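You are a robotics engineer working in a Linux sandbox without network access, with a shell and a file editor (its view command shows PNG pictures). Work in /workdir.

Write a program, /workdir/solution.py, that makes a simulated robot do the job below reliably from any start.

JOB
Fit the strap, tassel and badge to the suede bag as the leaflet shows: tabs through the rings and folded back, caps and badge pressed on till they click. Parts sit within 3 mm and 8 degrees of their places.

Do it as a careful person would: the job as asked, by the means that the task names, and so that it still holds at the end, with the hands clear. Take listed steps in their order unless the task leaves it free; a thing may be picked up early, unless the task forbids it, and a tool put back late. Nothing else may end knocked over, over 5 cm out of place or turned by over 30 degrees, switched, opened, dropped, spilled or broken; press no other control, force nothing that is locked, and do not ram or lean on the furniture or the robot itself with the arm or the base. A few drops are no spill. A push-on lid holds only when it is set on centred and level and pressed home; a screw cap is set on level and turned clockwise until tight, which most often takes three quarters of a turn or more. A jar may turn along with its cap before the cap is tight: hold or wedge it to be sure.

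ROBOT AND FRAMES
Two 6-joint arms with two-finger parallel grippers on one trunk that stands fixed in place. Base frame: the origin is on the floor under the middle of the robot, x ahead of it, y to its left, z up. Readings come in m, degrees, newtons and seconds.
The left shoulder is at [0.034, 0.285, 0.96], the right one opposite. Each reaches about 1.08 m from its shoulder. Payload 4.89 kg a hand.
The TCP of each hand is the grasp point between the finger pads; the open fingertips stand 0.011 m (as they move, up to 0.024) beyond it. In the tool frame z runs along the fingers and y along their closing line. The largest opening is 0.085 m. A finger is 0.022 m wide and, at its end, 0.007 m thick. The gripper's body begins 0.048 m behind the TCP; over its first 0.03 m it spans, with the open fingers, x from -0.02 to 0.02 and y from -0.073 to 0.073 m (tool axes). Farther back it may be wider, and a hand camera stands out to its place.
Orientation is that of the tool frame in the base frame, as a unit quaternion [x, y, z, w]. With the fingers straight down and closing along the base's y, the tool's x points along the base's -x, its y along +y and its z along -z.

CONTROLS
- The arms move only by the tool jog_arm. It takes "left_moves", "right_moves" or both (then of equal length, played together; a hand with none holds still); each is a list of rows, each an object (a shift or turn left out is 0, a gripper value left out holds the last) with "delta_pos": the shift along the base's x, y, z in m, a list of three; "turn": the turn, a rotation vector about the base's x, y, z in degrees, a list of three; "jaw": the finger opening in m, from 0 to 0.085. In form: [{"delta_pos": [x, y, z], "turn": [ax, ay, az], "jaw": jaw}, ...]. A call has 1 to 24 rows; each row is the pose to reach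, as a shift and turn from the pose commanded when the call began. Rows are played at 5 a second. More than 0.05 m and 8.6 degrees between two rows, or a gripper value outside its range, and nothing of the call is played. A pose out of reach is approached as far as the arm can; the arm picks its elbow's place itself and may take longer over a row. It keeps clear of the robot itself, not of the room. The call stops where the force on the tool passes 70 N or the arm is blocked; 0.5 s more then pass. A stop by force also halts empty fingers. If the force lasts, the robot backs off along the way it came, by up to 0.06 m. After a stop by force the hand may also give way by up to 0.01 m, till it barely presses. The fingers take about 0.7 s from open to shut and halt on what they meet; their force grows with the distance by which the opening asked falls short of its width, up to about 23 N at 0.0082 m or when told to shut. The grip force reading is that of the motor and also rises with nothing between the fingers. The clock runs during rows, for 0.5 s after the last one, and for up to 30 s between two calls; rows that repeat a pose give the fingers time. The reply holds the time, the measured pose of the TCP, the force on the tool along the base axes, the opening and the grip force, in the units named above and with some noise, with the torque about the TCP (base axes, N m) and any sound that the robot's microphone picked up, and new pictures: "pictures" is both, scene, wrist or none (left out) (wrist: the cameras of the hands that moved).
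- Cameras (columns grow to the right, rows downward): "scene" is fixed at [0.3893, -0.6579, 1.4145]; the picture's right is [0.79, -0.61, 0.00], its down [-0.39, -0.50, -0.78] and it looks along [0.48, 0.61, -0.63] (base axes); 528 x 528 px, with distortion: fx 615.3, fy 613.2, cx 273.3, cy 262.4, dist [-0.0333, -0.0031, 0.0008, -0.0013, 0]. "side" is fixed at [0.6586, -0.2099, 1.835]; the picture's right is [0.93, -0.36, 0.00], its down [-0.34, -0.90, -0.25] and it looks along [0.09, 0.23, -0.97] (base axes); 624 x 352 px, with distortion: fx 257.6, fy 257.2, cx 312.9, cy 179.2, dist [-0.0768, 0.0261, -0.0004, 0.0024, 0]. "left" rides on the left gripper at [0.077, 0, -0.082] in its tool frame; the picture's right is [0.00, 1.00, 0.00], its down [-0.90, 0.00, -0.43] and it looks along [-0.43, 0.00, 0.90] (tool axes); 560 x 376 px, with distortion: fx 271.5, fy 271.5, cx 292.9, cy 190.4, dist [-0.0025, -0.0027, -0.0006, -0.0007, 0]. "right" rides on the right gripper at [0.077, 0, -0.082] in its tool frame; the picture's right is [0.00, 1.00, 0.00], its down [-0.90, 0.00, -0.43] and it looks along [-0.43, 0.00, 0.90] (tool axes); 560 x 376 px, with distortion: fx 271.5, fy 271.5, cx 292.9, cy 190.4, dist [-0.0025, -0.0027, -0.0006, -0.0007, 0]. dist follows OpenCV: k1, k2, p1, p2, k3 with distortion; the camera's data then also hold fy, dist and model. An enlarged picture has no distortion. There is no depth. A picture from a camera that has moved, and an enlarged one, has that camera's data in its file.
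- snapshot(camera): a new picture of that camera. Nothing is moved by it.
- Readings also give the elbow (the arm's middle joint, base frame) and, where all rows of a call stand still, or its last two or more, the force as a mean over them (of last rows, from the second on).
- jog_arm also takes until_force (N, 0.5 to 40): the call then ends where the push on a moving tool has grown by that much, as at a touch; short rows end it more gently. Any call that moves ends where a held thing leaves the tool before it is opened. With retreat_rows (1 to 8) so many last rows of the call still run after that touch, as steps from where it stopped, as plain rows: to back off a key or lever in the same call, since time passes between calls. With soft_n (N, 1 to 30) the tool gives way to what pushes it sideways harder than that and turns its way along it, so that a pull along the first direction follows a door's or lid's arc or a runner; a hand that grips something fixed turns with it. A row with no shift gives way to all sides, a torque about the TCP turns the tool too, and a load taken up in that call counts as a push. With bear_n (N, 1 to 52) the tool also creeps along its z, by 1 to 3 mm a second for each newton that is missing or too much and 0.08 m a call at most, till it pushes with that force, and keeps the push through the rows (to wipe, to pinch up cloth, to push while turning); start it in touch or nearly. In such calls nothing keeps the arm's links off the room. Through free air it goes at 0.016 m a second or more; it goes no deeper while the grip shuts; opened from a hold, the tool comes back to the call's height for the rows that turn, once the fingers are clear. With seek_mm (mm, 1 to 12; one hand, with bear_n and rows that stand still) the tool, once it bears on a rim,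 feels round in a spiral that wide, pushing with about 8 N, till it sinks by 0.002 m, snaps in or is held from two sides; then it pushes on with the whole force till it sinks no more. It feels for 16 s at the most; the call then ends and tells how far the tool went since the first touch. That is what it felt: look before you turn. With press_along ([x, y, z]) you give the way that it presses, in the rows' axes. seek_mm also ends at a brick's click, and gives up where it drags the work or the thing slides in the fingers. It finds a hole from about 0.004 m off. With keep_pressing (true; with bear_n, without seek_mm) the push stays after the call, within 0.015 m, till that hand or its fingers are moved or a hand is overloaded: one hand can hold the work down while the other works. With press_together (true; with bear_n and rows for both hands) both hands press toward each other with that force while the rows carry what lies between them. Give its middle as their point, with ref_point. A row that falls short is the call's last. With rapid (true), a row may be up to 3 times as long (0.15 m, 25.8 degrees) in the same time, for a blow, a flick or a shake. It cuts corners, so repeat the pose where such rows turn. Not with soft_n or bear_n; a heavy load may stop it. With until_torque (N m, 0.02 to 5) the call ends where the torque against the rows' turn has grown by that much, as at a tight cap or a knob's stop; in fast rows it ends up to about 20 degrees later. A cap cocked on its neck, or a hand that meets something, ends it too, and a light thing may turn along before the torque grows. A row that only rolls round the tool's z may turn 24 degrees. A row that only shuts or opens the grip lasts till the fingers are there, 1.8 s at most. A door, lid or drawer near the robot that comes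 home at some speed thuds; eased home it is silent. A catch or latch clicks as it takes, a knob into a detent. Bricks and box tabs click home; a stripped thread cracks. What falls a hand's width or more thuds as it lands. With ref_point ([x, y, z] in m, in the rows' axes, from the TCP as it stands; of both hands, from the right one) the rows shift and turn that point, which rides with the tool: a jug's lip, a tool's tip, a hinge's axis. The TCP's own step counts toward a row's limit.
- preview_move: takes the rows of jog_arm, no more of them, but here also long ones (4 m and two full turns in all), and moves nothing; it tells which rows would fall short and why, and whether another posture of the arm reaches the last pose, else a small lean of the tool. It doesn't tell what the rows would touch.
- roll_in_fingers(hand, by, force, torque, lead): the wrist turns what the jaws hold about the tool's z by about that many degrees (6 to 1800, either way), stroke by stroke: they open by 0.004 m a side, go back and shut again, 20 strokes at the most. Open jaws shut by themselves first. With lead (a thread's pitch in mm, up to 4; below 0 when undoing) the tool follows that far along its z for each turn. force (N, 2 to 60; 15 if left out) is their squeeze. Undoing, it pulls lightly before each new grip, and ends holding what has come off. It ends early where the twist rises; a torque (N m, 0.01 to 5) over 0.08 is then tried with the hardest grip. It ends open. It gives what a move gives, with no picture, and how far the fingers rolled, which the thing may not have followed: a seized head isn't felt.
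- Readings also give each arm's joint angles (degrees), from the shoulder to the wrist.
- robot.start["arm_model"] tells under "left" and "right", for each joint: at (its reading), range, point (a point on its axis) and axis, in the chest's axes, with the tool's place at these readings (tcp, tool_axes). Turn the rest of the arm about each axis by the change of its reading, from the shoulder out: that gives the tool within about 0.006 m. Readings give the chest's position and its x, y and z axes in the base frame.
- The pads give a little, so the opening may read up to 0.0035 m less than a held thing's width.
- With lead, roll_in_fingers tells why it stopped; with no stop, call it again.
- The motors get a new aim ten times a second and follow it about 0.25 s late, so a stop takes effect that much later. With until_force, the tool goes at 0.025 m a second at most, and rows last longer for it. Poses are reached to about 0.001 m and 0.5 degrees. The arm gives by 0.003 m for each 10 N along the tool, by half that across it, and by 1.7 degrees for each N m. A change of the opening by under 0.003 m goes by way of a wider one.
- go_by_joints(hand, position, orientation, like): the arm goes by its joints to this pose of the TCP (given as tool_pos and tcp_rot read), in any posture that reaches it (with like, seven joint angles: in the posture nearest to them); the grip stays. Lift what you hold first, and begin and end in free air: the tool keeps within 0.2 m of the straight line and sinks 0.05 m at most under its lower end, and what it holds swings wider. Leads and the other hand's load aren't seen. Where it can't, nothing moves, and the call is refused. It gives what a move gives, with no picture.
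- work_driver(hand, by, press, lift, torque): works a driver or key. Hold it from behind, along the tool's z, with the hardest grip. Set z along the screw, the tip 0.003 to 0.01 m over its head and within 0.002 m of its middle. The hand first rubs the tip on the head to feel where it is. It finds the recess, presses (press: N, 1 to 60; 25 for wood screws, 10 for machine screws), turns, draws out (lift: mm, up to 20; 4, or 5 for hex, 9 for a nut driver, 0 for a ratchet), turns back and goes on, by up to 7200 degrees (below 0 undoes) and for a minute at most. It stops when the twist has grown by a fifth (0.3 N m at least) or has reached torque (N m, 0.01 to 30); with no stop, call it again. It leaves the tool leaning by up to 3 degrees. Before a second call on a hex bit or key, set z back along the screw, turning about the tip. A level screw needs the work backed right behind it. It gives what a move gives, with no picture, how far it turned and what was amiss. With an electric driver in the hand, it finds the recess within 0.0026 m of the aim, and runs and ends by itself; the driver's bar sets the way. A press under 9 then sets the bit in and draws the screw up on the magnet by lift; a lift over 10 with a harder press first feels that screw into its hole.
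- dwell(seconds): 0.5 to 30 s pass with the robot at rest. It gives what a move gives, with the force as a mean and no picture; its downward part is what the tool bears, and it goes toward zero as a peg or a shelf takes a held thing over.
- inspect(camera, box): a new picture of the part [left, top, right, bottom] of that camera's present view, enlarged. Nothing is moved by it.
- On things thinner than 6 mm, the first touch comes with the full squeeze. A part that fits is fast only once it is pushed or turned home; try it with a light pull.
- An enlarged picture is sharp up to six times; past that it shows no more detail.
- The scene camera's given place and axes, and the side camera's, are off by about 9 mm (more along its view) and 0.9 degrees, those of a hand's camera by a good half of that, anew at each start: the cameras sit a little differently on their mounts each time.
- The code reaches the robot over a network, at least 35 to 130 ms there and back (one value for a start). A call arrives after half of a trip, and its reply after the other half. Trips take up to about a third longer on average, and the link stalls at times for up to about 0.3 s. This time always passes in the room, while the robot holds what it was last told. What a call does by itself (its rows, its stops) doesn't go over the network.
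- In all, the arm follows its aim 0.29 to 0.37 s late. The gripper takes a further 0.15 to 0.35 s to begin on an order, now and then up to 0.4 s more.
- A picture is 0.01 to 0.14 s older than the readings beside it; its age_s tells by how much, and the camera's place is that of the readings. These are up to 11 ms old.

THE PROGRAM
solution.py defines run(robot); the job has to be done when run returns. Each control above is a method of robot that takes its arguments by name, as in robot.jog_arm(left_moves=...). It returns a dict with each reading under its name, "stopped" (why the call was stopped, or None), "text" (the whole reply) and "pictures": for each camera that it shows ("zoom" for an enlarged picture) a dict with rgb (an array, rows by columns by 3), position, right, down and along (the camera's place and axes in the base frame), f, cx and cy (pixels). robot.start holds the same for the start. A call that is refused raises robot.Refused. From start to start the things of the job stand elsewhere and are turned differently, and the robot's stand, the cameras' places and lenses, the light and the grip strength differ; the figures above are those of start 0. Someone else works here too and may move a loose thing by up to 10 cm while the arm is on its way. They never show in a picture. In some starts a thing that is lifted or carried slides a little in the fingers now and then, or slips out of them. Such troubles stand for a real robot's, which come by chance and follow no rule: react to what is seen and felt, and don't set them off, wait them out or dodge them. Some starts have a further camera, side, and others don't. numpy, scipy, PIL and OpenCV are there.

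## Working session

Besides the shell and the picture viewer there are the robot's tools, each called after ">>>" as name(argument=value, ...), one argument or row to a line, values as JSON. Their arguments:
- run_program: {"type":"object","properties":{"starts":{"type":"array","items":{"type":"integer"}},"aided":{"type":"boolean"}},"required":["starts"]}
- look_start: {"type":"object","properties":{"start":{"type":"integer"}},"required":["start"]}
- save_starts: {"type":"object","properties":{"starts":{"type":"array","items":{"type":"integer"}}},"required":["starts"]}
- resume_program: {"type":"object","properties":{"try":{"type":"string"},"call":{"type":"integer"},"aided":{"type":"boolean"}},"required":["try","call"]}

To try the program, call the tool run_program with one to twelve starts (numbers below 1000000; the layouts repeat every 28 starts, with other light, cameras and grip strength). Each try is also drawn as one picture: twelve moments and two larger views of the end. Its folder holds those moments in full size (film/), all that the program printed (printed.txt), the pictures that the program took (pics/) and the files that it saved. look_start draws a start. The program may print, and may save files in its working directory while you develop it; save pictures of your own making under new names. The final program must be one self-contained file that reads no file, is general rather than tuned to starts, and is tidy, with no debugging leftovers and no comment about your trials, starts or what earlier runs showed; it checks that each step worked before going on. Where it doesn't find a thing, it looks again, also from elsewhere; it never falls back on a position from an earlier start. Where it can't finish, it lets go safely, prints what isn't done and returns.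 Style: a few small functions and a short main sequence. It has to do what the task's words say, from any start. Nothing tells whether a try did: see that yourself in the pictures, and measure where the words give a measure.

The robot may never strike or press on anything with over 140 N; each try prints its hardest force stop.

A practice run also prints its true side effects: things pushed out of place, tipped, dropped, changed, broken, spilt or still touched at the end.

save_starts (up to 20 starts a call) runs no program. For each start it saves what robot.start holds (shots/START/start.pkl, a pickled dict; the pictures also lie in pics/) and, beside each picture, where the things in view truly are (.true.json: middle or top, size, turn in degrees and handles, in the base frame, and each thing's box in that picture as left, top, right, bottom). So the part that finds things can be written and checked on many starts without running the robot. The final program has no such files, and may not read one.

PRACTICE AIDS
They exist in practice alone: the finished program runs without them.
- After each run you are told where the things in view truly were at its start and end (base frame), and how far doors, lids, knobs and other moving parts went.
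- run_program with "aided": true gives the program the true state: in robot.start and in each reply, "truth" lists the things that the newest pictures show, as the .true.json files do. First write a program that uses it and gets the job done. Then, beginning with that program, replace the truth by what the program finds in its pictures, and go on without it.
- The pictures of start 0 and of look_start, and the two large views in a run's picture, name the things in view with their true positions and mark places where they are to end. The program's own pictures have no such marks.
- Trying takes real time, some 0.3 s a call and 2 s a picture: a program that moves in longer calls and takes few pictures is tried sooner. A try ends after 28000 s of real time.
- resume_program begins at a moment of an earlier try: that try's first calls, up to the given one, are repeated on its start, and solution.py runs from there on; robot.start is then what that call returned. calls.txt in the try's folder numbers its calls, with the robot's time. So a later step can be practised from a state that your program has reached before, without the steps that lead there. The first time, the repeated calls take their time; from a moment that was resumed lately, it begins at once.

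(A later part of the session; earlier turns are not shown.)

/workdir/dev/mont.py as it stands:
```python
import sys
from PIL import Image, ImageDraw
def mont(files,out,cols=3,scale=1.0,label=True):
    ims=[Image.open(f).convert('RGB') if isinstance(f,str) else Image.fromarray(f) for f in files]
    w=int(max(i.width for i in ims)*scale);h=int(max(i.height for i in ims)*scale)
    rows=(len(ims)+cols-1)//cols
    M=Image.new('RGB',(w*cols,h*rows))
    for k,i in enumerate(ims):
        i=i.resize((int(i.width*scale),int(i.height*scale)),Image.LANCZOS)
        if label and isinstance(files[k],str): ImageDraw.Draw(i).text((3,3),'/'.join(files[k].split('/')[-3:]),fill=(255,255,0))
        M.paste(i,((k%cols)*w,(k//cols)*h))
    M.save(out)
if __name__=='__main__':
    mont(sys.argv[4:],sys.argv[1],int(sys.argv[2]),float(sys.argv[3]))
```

```bash
cd /workdir; ls runs; for d in $(ls -d runs/* | tail -3); do cat $d/printed.txt | tr -s ' ' | sed 's/middle le[^;]*;//; s/ leat* \[[^]]*\]//g'; done;  python3 dev/mont.py v/a.png 4 0.7 $(ls runs/009*/pics/*.png | grep -v 000_ | tail -5)  $(ls runs/010*/pics/*.png | tail -3)
```

```text
002_start0
003_start0
004_start0
005_start33
005_start5
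006_start0
006_start13
006_start2
007_start0
007_start13
008_start0
008_start5
009_start0
010_start5
011_start13
1 t2.7 l [0.7983, 0.2927, 0.7972] F [1.0, -0.1, -0.4] w 0.0451
2 t3.6 l [0.7957, 0.2913, 0.765] F [0.3, -0.1, 0.4] w 0.0451
3 t5.6 l [0.7959, 0.2915, 0.7646] F [0.0, -0.5, 0.3] w 0.024
4 t7.7 l [0.6779, 0.4193, 0.9993] F [-0.4, 0.2, 0.0] w 0.024
5 t9.4 l [0.6811, 0.4209, 1.2014] F [0.1, 0.3, 0.3] w 0.024
 strap rin [716. 482. 746.] -5 4; strap rin [ 681. 406. 1183.] 0 1;
6 t10.7 l [0.6796, 0.4194, 1.2588] F [0.5, -0.5, -0.1] w 0.024
 strap rin [724. 466. 764.] -34 32; strap rin [ 680. 405. 1240.] 0 1;
7 t12.0 l [0.6787, 0.4217, 1.3102] F [-0.1, 0.5, -0.9] w 0.024
 strap rin [627. 443. 786.] -105 87; strap rin [ 679. 407. 1292.] 0 1;
13.1 strap rin [657. 435. 785.] -97 87; strap rin [ 678. 407. 1292.] 0 1;
14.1 strap rin [718. 441. 787.] -69 94; strap rin [ 678. 407. 1292.] 0 1;
15.2 strap rin [709. 465. 786.] -64 95; strap rin [ 678. 407. 1292.] 0 1;
16.2 strap rin [658. 437. 785.] -85 88; strap rin [ 678. 407. 1292.] 0 1;
17.3 strap rin [663. 409. 786.] -88 88; strap rin [ 678. 407. 1292.] 0 1;
18.4 strap rin [693. 458. 785.] -73 92; strap rin [ 678. 407. 1292.] 0 1;
19.4 strap rin [696. 469. 786.] -72 93; strap rin [ 678. 407. 1292.] 0 1;
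20.5 strap rin [678. 420. 785.] -79 90; strap rin [ 678. 407. 1292.] 0 1;
16 t24.0 r [0.5495, -0.15, 1.0496] F [0.0, 0.0, -0.6] w 0.0852
18 t24.9 l [0.6803, 0.4193, 1.2803] F [-0.1, 0.0, -1.3] w 0.024
 strap rin [639. 431. 769.] -82 119; strap rin [ 680. 405. 1262.] 0 1;
20 t25.9 l [0.6802, 0.4004, 1.2504] F [0.7, 0.2, -0.1] w 0.024
 strap rin [631. 427. 759.] -79 144; strap rin [ 680. 385. 1232.] 0 1;
22 t27.1 l [0.6795, 0.3589, 1.201] F [-0.6, -0.6, 0.0] w 0.024
 strap rin [648. 407. 746.] -38 180; strap rin [ 680. 344. 1182.] 0 1;
24 t29.4 l [0.6827, 0.2013, 0.948] F [-0.6, 0.2, 0.2] w 0.024
 strap rin [648. 407. 746.] -39 180; strap rin [683. 186. 930.] 0 1;
real 77
1 t57.0 r [0.5989, -0.2506, 1.0003] F [0.3, 0.4, 0.1] w 0.0096
2 t60.5 l [0.6645, 0.1092, 0.8311] F [-0.3, -0.2, 0.0] w 0.0502
3 t61.5 l [0.6646, 0.1114, 0.8223] F [-0.5, 0.0, 0.3] w 0.0502
4 t63.6 l [0.6646, 0.1114, 0.8224] F [-1.4, -0.1, -0.3] w 0.024
 strap rin [-90.6 94.4 801. ] 0 9; strap rin [ 91.3 101.6 799. ] -2 31; left 71.6;
6 t64.7 l [0.6649, 0.1188, 0.8208] F [-0.4, -2.6, -0.4] w 0.024
 tan suede [ 0. 5. 775.] 0 0; strap rin [-89.7 101.4 800. ] 0 10; strap rin [ 91.3 101.6 799. ] -2 31; left 52.3;
7 t66.0 l [0.6649, 0.1194, 0.8216] F [0.5, -0.9, 0.3] w 0.04
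 strap rin [-89.7 102.4 800. ] 2 12; strap rin [ 91.3 101.6 799. ] -2 31; left 36.9;
8 t67.0 l [0.6655, 0.1095, 0.8627] F [-0.1, -0.5, 0.5] w 0.04
9 t68.3 l [0.6635, 0.0439, 0.8438] F [-0.1, 0.5, -0.4] w 0.0094
10 t70.3 l [0.6645, 0.0449, 0.8285] F [0.2, 0.0, 1.7] w 0.0094 heard: click stopped in row 5 (left hand): the force on the tool changed by as much as was asked; the commanded pose now lies on the row's line
 strap rin [-89.7 101.4 801. ] 3 3; strap rin [ 91.3 101.6 799. ] -2 31; left 90.0;
11 t71.4 l [0.666, 0.0989, 0.8828] F [0.2, 0.5, 0.0] w 0.0094
 strap rin [-89.7 101.4 801. ] 3 3; strap rin [ 91.3 101.6 799. ] -2 31; left 90.0;
 strap rin [-89.7 101.4 801. ] 3 3; strap rin [ 91.3 101.6 799. ] -2 31; left 90.0;
14 t78.4 l [0.6229, 0.0805, 0.8508] F [0.7, 0.4, 0.3] w 0.0603
real 39
1 t108.9 r [0.8503, -0.1828, 0.9038] F [0.2, -0.1, -0.6] w 0.0352
2 t112.3 r [0.7826, -0.0853, 0.8436] F [-0.1, 0.6, -0.5] w 0.0
3 t114.7 r [0.7833, -0.0843, 0.8395] F [0.8, -0.2, 1.6] w 0.0 stopped in row 9 F
4 [0.745, 0.81, 0.811, 0.745, 0.811]
4 t116.6 r [0.7831, -0.0841, 0.8385] F [0.6, -0.5, 0.8] w 0.0 heard: snap stopped in row 7 F
8 [0.745, 0.81, 0.811, 0.745, 0.81]
5 t117.4 r [0.7835, -0.0853, 0.864] F [-0.1, -0.6, 0.2] w 0.0
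6 t118.7 r [0.8711, -0.1133, 0.844] F [0.5, 1.5, -0.1] w 0.0
7 t121.0 r [0.8708, -0.1119, 0.8396] F [0.1, 0.2, 0.2] w 0.0 stopped in row 8 F
4 [0.745, 0.81, 0.811, 0.745, 0.81]
8 t122.9 r [0.871, -0.1118, 0.8396] F [0.8, -0.5, 1.2] w 0.0 stopped in row 7 F
8 [0.745, 0.81, 0.811, 0.745, 0.81]
9 t125.5 r [0.8708, -0.112, 0.8385] F [1.0, 0.3, 1.6] w 0.0 heard: snap stopped in row 10 F
12 [0.745, 0.81, 0.81, 0.745, 0.81]
10 t126.4 r [0.872, -0.1121, 0.8628] F [0.4, -0.9, 0.0] w 0.0
11 t127.6 r [0.8726, -0.0893, 0.8437] F [-0.7, 0.6, -0.3] w 0.0
12 t130.1 r [0.8726, -0.0898, 0.8382] F [-0.3, -0.6, 0.5] w 0.0 stopped in row 10 F
4 [0.745, 0.81, 0.81, 0.745, 0.81]
13 t132.0 r [0.8725, -0.0898, 0.8382] F [0.2, -0.2, 1.1] w 0.0 stopped in row 7 F
8 [0.745, 0.81, 0.81, 0.745, 0.81]
14 t134.4 r [0.8729, -0.0897, 0.8382] F [0.0, -0.6, 0.9] w 0.0 stopped in row 9 F
12 [0.745, 0.81, 0.81, 0.745, 0.81]
15 t137.2 r [0.873, -0.0895, 0.8381] F [-0.5, -0.3, 2.0] w 0.0 stopped in row 11 F
16 [0.745, 0.81, 0.81, 0.745, 0.81]
16 t140.6 r [0.873, -0.09, 0.8381] F [0.7, 0.8, 3.4] w 0.0 stopped in row 14 F
20 [0.745, 0.81, 0.81, 0.745, 0.81]
17 t144.3 r [0.8732, -0.09, 0.838] F [-3.2, 0.9, 26.3] w 0.0
30 [0.745, 0.81, 0.81, 0.745, 0.81]
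18 t145.1 r [0.8729, -0.091, 0.8488] F [0.7, 0.2, -0.3] w 0.0
real 62
```

View /workdir/v/a.png

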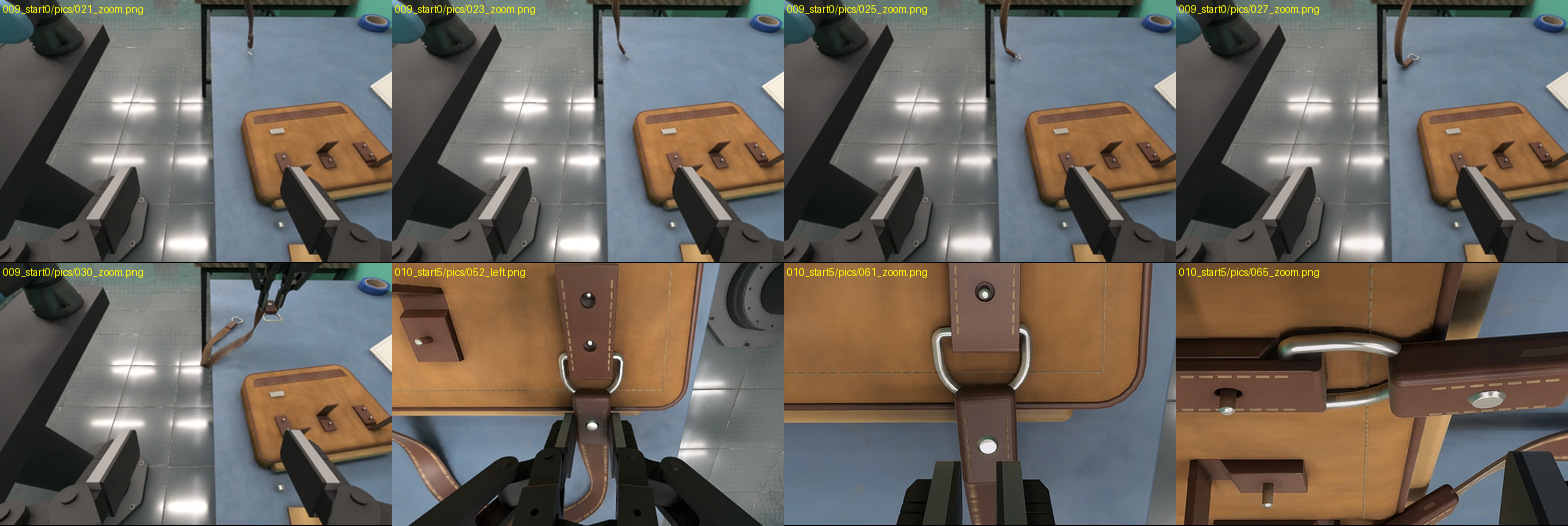

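```bash
cd /workdir && ls -la . src dev runs shots | head -120 && cat src/a_motion.py
```

```text
.:
total 52
drwxr-xr-x  9 agent agent  4096 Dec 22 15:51 .
drwxr-xr-x 22 root  root   4096 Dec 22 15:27 ..
drwxr-xr-x  2 agent agent  4096 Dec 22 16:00 dev
drwxr-xr-x  2 agent agent  4096 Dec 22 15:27 pics
drwxr-xr-x 17 agent agent  4096 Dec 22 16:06 runs
drwxr-xr-x 16 agent agent  4096 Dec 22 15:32 shots
-rw-r--r--  1 agent agent 10986 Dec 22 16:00 solution.py
drwxr-xr-x  2 agent agent  4096 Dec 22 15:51 src
drwxr-xr-x  3 agent agent  4096 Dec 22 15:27 start0
drwxr-xr-x  2 agent agent  4096 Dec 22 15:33 v

dev:
total 60
drwxr-xr-x 2 agent agent 4096 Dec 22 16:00 .
drwxr-xr-x 9 agent agent 4096 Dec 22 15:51 ..
-rw-r--r-- 1 agent agent 3265 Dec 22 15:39 ba0.py
-rw-r--r-- 1 agent agent 3955 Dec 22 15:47 base0.py
-rw-r--r-- 1 agent agent 1951 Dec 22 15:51 devtools.py
-rw-r--r-- 1 agent agent 1427 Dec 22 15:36 e1.py
-rw-r--r-- 1 agent agent 1257 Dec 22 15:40 e2.py
-rw-r--r-- 1 agent agent 2012 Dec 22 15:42 e3.py
-rw-r--r-- 1 agent agent 4904 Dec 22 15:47 e4.py
-rw-r--r-- 1 agent agent 3518 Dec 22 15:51 e5.py
-rw-r--r-- 1 agent agent 2265 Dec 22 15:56 e6.py
-rw-r--r-- 1 agent agent 2233 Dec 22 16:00 e7.py
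-rw-r--r-- 1 agent agent  738 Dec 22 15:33 mont.py
-rw-r--r-- 1 agent agent  611 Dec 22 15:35 tab.py

runs:
total 68
drwxr-xr-x 17 agent agent 4096 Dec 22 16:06 .
drwxr-xr-x  9 agent agent 4096 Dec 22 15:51 ..
drwxr-xr-x  4 agent agent 4096 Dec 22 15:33 002_start0
drwxr-xr-x  4 agent agent 4096 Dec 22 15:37 003_start0
drwxr-xr-x  4 agent agent 4096 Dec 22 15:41 004_start0
drwxr-xr-x  4 agent agent 4096 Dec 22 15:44 005_start33
drwxr-xr-x  4 agent agent 4096 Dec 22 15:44 005_start5
drwxr-xr-x  4 agent agent 4096 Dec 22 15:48 006_start0
drwxr-xr-x  4 agent agent 4096 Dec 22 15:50 006_start13
drwxr-xr-x  4 agent agent 4096 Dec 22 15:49 006_start2
drwxr-xr-x  4 agent agent 4096 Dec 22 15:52 007_start0
drwxr-xr-x  4 agent agent 4096 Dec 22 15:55 007_start13
drwxr-xr-x  4 agent agent 4096 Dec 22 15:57 008_start0
drwxr-xr-x  4 agent agent 4096 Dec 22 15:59 008_start5
drwxr-xr-x  4 agent agent 4096 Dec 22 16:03 009_start0
drwxr-xr-x  4 agent agent 4096 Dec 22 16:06 010_start5
drwxr-xr-x  3 agent agent 4096 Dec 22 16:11 011_start13

shots:
total 64
drwxr-xr-x 16 agent agent 4096 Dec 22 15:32 .
drwxr-xr-x  9 agent agent 4096 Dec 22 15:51 ..
drwxr-xr-x  3 agent agent 4096 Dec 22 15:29 0
drwxr-xr-x  3 agent agent 4096 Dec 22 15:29 1
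drwxr-xr-x  3 agent agent 4096 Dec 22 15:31 10
drwxr-xr-x  3 agent agent 4096 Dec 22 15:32 11
drwxr-xr-x  3 agent agent 4096 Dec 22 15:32 12
drwxr-xr-x  3 agent agent 4096 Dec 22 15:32 13
drwxr-xr-x  3 agent agent 4096 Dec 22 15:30 2
drwxr-xr-x  3 agent agent 4096 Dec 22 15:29 3
drwxr-xr-x  3 agent agent 4096 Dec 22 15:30 4
drwxr-xr-x  3 agent agent 4096 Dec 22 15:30 5
drwxr-xr-x  3 agent agent 4096 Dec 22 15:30 6
drwxr-xr-x  3 agent agent 4096 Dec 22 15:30 7
drwxr-xr-x  3 agent agent 4096 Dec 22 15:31 8
drwxr-xr-x  3 agent agent 4096 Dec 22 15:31 9

src:
total 16
drwxr-xr-x 2 agent agent 4096 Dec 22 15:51 .
drwxr-xr-x 9 agent agent 4096 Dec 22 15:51 ..
-rw-r--r-- 1 agent agent 6802 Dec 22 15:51 a_motion.py
"""Fits the strap, the tassel and the badge to the suede bag, in the order of the leaflet."""
import itertools

import cv2
import numpy as np
from scipy import ndimage
from scipy.spatial.transform import Rotation


class Setback(Exception):
    """A step did not work out."""


# ---------------------------------------------------------------- frames

UP = np.array([0.0, 0.0, 1.0])


def shift(x=0.0, y=0.0, z=0.0):
    pose = np.eye(4)
    pose[:3, 3] = x, y, z
    return pose


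def turn(x=0.0, y=0.0, z=0.0):
    """The pose of a rotation vector, in degrees."""
    pose = np.eye(4)
    pose[:3, :3] = cv2.Rodrigues(np.radians([x, y, z]))[0]
    return pose


def inverse(pose):
    back = np.eye(4)
    back[:3, :3] = pose[:3, :3].T
    back[:3, 3] = -pose[:3, 3] @ pose[:3, :3]
    return back


def carry(pose, points):
    return np.asarray(points, float) @ pose[:3, :3].T + pose[:3, 3]


def turn_between(start, goal):
    """The rotation vector from one pose to another, in degrees about the base's axes."""
    return Rotation.from_matrix(goal[:3, :3] @ start[:3, :3].T).as_rotvec(degrees=True)


def gap(one, other):
    return float(np.linalg.norm(one[:3, 3] - other[:3, 3]))


def angle(one, other):
    return float(np.linalg.norm(turn_between(one, other)))


def heading(pose):
    return float(np.degrees(np.arctan2(pose[1, 0], pose[0, 0])))


def tilt(pose):
    return float(np.degrees(np.arccos(np.clip(pose[2, 2], -1, 1))))


def wrapped(degrees):
    return (degrees + 180) % 360 - 180


def unit(vector):
    return vector / (np.linalg.norm(vector, axis=-1, keepdims=True) + 1e-12)


def at_height(pose, z):
    return shift(z=z - pose[2, 3]) @ pose


def pointing(yaw, lean=0.0):
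    """Fingers down, the camera behind them as seen along yaw, the tips swung ahead by lean."""
    return turn(z=yaw) @ turn(y=180 - lean)


# ---------------------------------------------------------------- arms

SIDES = {"left": 1, "right": -1}
ARM_BASE = np.array([0.06, 0.42, 0.96])
ARM_SPAN, WRIST_OFFSET, WRIST_LINK, HAND_LENGTH = 0.811, 0.134, 0.1, 0.242
ROLL_LIMIT = 172
ROW_SHIFT, ROW_TURN, MOST_ROWS = 0.046, 8.2, 24


def wrist_axes(side, position, along):
    """The wrist's middle, the elbow's axis and the direction of the wrist's link."""
    wrist = position - HAND_LENGTH * along
    x, y, _ = wrist - ARM_BASE * (1, SIDES[side], 1)
    swing = np.arctan2(y, x) + SIDES[side] * np.arcsin(min(1.0, WRIST_OFFSET / np.hypot(x, y)))
    across = np.array([-np.sin(swing), np.cos(swing), 0.0])
    return wrist, across, unit(np.cross(along, across))


def wrist_roll(side, pose):
    link = wrist_axes(side, pose[:3, 3], pose[:3, 2])[2]
    return float(np.degrees(np.arctan2(link @ pose[:3, 1], -link @ pose[:3, 0])))


def rolled(side, position, along, roll):
    """The tool's pose at a position, with the fingers along a direction and the wrist so rolled."""
    link = wrist_axes(side, np.asarray(position), along)[2]
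    pose = shift(*position)
    pose[:3, :3] = np.column_stack([-link, np.cross(link, along), along])
    return pose @ turn(z=roll)


def spare_reach(side, pose):
    """How much farther the arm could stretch at a pose; below zero where it cannot take it."""
    wrist, across, link = wrist_axes(side, pose[:3, 3], pose[:3, 2])
    forearm_end = wrist - WRIST_LINK * link + SIDES[side] * WRIST_OFFSET * across
    if abs(wrist_roll(side, pose)) > ROLL_LIMIT or abs(across @ pose[:3, 2]) > 0.85 or forearm_end[2] < 0.83:
        return -1.0
    return ARM_SPAN - float(np.linalg.norm(forearm_end - ARM_BASE * (1, SIDES[side], 1)))


def between(side, start, goal, share):
    """A pose on the straight way, with the wrist rolling the way round that its joint allows."""
    position, along = ((1 - share) * start[:3, i] + share * goal[:3, i] for i in (3, 2))
    roll = (1 - share) * wrist_roll(side, start) + share * wrist_roll(side, goal)
    return rolled(side, position, unit(along), roll)


def route(side, poses, step):
    """Poses a row apart along the way through the given ones."""
    rows = []
    for start, goal in zip(poses, poses[1:]):
        coarse = [between(side, start, goal, share) for share in np.linspace(0, 1, 9)]
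        sweep = 8 * max(angle(a, b) for a, b in zip(coarse, coarse[1:]))
        count = int(max(gap(start, goal) / step, sweep / ROW_TURN)) + 1
        rows += [between(side, start, goal, (i + 1) / count) for i in range(count)]
    return rows


def tip_length(width):
    """How far the fingertips stand beyond the TCP at an opening."""
    return float(np.interp(width, [0, 0.02, 0.045, 0.065, 0.085], [0.0242, 0.024, 0.0217, 0.0175, 0.011]))


class Body:
    """The robot with its newest readings."""

    def __init__(self, robot):
        self.robot = robot
        self.reading = dict(robot.start)
        self.left, self.right = Hand(self, "left"), Hand(self, "right")
        self.hands = (self.right, self.left)

    def call(self, name, **arguments):
        reply = getattr(self.robot, name)(**arguments)
        self.reading.update(reply)
        return reply

    def play(self, routes, jaw=None, **options):
        """Plays a list of poses for each hand, together; returns the last reply."""
        count = max(map(len, routes.values()))
        origin = {hand: hand.pose for hand in routes}
        for first in range(0, count, MOST_ROWS):
            moves = {}
            for hand, poses in routes.items():
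                part = [poses[min(i, len(poses) - 1)] for i in range(first, min(count, first + MOST_ROWS))]
                moves[hand.side + "_moves"] = [
                    {"delta_pos": (pose - origin[hand])[:3, 3].tolist(),
                     "turn": turn_between(origin[hand], pose).tolist(),
                     **({} if jaw is None else {"jaw": float(jaw)})} for pose in part]
                origin[hand] = part[-1]
            reply = self.call("jog_arm", **moves, **options)
            if reply["stopped"]:
                break
        return reply


class Hand:
    """One arm with its gripper and its camera."""

    def __init__(self, body, side):
        self.body, self.side = body, side

    @property
    def pose(self):
        pose = shift(*self.body.reading[self.side + "_tool_pos"])
        pose[:3, :3] = Rotation.from_quat(self.body.reading[self.side + "_tcp_rot"]).as_matrix()
        return pose

    @property
    def width(self):
        return self.body.reading[self.side + "_width"]

    @property
    def force(self):
        return np.array(self.body.reading[self.side + "_contact_force"])

    def move(self, *poses, step=ROW_SHIFT, **options):
        return self.body.play({self: route(self.side, [self.pose, *poses], step)}, **options)

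    def grip(self, jaw):
        return self.body.call("jog_arm", **{self.side + "_moves": [{"jaw": float(jaw)}]})
```

```bash
cd /workdir && cat dev/devtools.py && cat dev/e5.py && cat dev/mont.py && cat dev/tab.py
```

```text
# ---- dev only
import time, pickle, re
np.set_printoptions(precision=4,suppress=True,linewidth=200)
class Spy:
    def __init__(s,robot,verbose=True):
        s._r=robot; s.start=robot.start; s.Refused=robot.Refused; s.n=0; s.log=[]; s.verbose=verbose; s.last=dict(robot.start); s.t0=time.time()
        s.truth=robot.start.get('truth',[])
    def __getattr__(s,name):
        def f(**k):
            r=getattr(s._r,name)(**k); s.n+=1; s.last.update(r); s.truth=r.get('truth',s.truth)
            if r.get('pictures'): s.log.append({**s.last,'n':s.n,'args':k})
            if s.verbose and 't' in r:
                ex=[re.sub(r'\(.... ?. hand\): the force on the tool changed.*','F',l)[:130] for l in r['text'].split('\n') if not l.startswith(('left_','right_','chest','t:','left joints','right joints'))]
                for h in ('left','right'):
                    if h+'_moves' in k: print(s.n,f"t{r['t']}",h[0],r[h+'_tool_pos'],'F',r[h+'_contact_force'],'w',r[h+'_width'],*ex)
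            return r
        return f
    def things(s,name): return [t for t in s.truth if name in t['name']]
    def pose(s,t): return shift(*t['centre'])@turn(z=t['yaw'])
    def bag(s): t=s.things('bag')[0]; return at_height(s.pose(t)@shift(y=-0.005),0)
    def rel(s,B,*names):
        print('   ',*[f"{t['name'][:9]} {(carry(inverse(B),t['centre'])*1000).round(1)} "+(str(t['now']) if 'now' in t else f"{wrapped(t.get('yaw',0)-heading(B)):.0f} {t.get('tilt')}")+';' for t in s.truth if any(n in t['name'] for n in names)])
    def save(s): pickle.dump(s.log,open('log.pkl','wb')); print('real',round(time.time()-s.t0))
def zoomat(body,hand,P,size):
    x=carry(inverse(hand.pose@shift(0.0765,0,-0.0813)@turn(y=-25.45)@turn(z=90)),P)
    u,v=285+271*x[0]/x[2],190+271*x[1]/x[2]; hh=min(376,271*size/x[2])/2; hw=hh*560/376
    u=np.clip(u,hw,560-hw);v=np.clip(v,hh,376-hh)
    body.call('inspect',camera=hand.side,box=[int(u-hw),int(v-hh),int(u+hw),int(v+hh)])
def testA(s,b,B):
    c=B[:3,3]
    def P(h,a,z):
        sg=SIDES[h.side]; tip=carry(shift(*c)@turn(z=a),[-0.10*sg,0.119*sg,z])
        return shift(*tip)@pointing(a,0 if sg>0 else 20)@shift(z=-0.024)
    b.play({h:route(h.side,[h.pose,P(h,15,0.9),P(h,15,0.775)],0.04) for h in b.hands},jaw=0)
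    for a0,a1 in((15,-20),(-20,-55)):
        b.play({h:[P(h,a,0.775) for a in np.linspace(a0,a1,10)[1:]] for h in b.hands},pictures='scene'); s.rel(B,'bag')
    b.play({h:route(h.side,[h.pose,P(h,-50,0.775),P(h,-50,0.9)],0.04) for h in b.hands}); s.rel(B,'bag')
def testC(s,b,B):
    h=b.right; up=lambda p,z: shift(z=z)@p; snap=lambda: b.call('snapshot',camera='right')
    T=s.pose(s.things('tassel')[0]); G=shift(0,0.014,0.018)@pointing(90)
    h.move(up(T@G,0.05),jaw=0.04); h.move(T@G); h.grip(0); snap()
    Q=B@shift(0,0.035-0.0415,0.804)@turn(z=180)@G
    print(wrist_roll('right',Q),spare_reach('right',Q))
    h.move(up(T@G,0.14),up(Q,0.08)); snap(); s.rel(B,'tassel','mid')
    h.move(up(Q,0.01)@shift(x=0.004)); h.move(up(Q,0.005));h.move(up(Q,-0.008),until_force=3,step=0.003); s.rel(B,'tassel','mid')
    h.grip(0.04); h.move(up(Q,0.06));snap();s.rel(B,'tassel','mid')
    F=lambda y,z,x=0: B@shift(x,y,z+0.024)@pointing(90)
    h.move(F(0.012,0.87),F(0.012,0.826),jaw=0.009)
    h.move(F(0.03,0.822),F(0.045,0.815),F(0.052,0.809),step=0.008);s.rel(B,'tassel','mid')
    h.move(F(0.052,0.798),until_force=8,step=0.003);s.rel(B,'tassel','mid')
    h.move(F(0.052,0.86));zoomat(b,h,carry(B,[0,0.02,0.8]),0.12);s.rel(B,'tassel','mid')
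    caps=sorted([t['centre'] for t in s.start['truth'] if 'cap' in t['name'] and t['tilt']==0])
    def cap(c,x,y,mode):
        C=shift(*c)@shift(z=0.021)@pointing(0)
        h.move(at_height(h.pose,0.91),at_height(C,0.91),up(C,0.015),jaw=0.03); h.move(C); h.grip(0); zoomat(b,h,c,0.04); print(s.things('cap')[0]['centre'],c)
        S=shift(*carry(B,[x,y,0.8145+0.021]))@pointing(0)
        h.move(at_height(C,0.91),at_height(S,0.91),up(S,0.006)); h.move(up(S,0.002)); zoomat(b,h,carry(B,[x,y,0.81]),0.04); s.rel(B,'cap')
        if mode==0:
            for f in (4,12,25):
                r=h.move(up(S,-0.02),until_force=f,step=0.002); s.rel(B,'cap')
        else:
            b.play({h:[h.pose]*6},bear_n=25,**({'seek_mm':3} if mode==2 else {})); s.rel(B,'cap')
        h.grip(0.03); h.move(up(S,0.02)); zoomat(b,h,carry(B,[x,y,0.81]),0.05); s.rel(B,'cap','tassel','mid','right l')
    cap(caps[0],0,0.052,0)
    h.move(F(0.052,0.88),F(0.095,0.88,0.09),F(0.095,0.84,0.09),jaw=0.009)
    h.move(F(0.075,0.838,0.09),F(0.052,0.822,0.09),F(0.042,0.809,0.09),step=0.01); h.move(F(0.042,0.798,0.09),until_force=8,step=0.003)
    cap(caps[1],0.09,0.053,1)
    cap(caps[2],0.092,0.031,2)
    T=s.pose([t for t in s.start['truth'] if 'badge' in t['name']][0]); G=shift(z=0.022)@pointing(0)
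    Q=B@shift(0.075,-0.04,0.802)@G; print(wrist_roll('right',T@G),wrist_roll('right',Q))
    h.move(at_height(h.pose,0.91),at_height(T@G,0.91),up(T@G,0.015),jaw=0.035); h.move(T@G); h.grip(0)
    h.move(at_height(h.pose,0.91),at_height(Q,0.91),up(Q,0.012)); zoomat(b,h,carry(B,[0.075,-0.04,0.8]),0.06);h.move(up(Q,0.003)); s.rel(B,'badge')
    for f in (4,12,25):
        r=h.move(up(Q,-0.02),until_force=f,step=0.002); s.rel(B,'badge')
    h.grip(0.035); h.move(up(Q,0.03)); zoomat(b,h,carry(B,[0.075,-0.04,0.8]),0.06); s.rel(B,'badge')
def run(robot):
    s=Spy(robot); b=Body(s); B=s.bag()
    try: {-171:testA}.get(round(heading(B)),testC)(s,b,B)
    finally: s.save(); print(' '*2000)
import sys
from PIL import Image, ImageDraw
def mont(files,out,cols=3,scale=1.0,label=True):
    ims=[Image.open(f).convert('RGB') if isinstance(f,str) else Image.fromarray(f) for f in files]
    w=int(max(i.width for i in ims)*scale);h=int(max(i.height for i in ims)*scale)
    rows=(len(ims)+cols-1)//cols
    M=Image.new('RGB',(w*cols,h*rows))
    for k,i in enumerate(ims):
        i=i.resize((int(i.width*scale),int(i.height*scale)),Image.LANCZOS)
        if label and isinstance(files[k],str): ImageDraw.Draw(i).text((3,3),'/'.join(files[k].split('/')[-3:]),fill=(255,255,0))
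        M.paste(i,((k%cols)*w,(k//cols)*h))
    M.save(out)
if __name__=='__main__':
    mont(sys.argv[4:],sys.argv[1],int(sys.argv[2]),float(sys.argv[3]))
import pickle,sys,json,glob
for s in map(int,sys.argv[1:]):
    d=pickle.load(open(f'shots/{s}/start.pkl','rb'))
    T={}
    for f in glob.glob(f'shots/{s}/pics/*.true.json'):
        for t in json.load(open(f))['things']: T[(t['name'],tuple(t['centre']))]=t
    print('==',s,list(d['pictures']),d['left_tool_pos'],d['right_tool_pos'],d['chest position'])
    o=[]
    for k in sorted(T):
        t=T[k]
        if 'tab' in t['name']: continue
        o.append(f"{t['name'].split()[-1]} {t['centre'][0]:.3f},{t['centre'][1]:.3f},{t['centre'][2]:.3f} y{t.get('yaw')} t{t.get('tilt')}")
    print(' | '.join(o))
```

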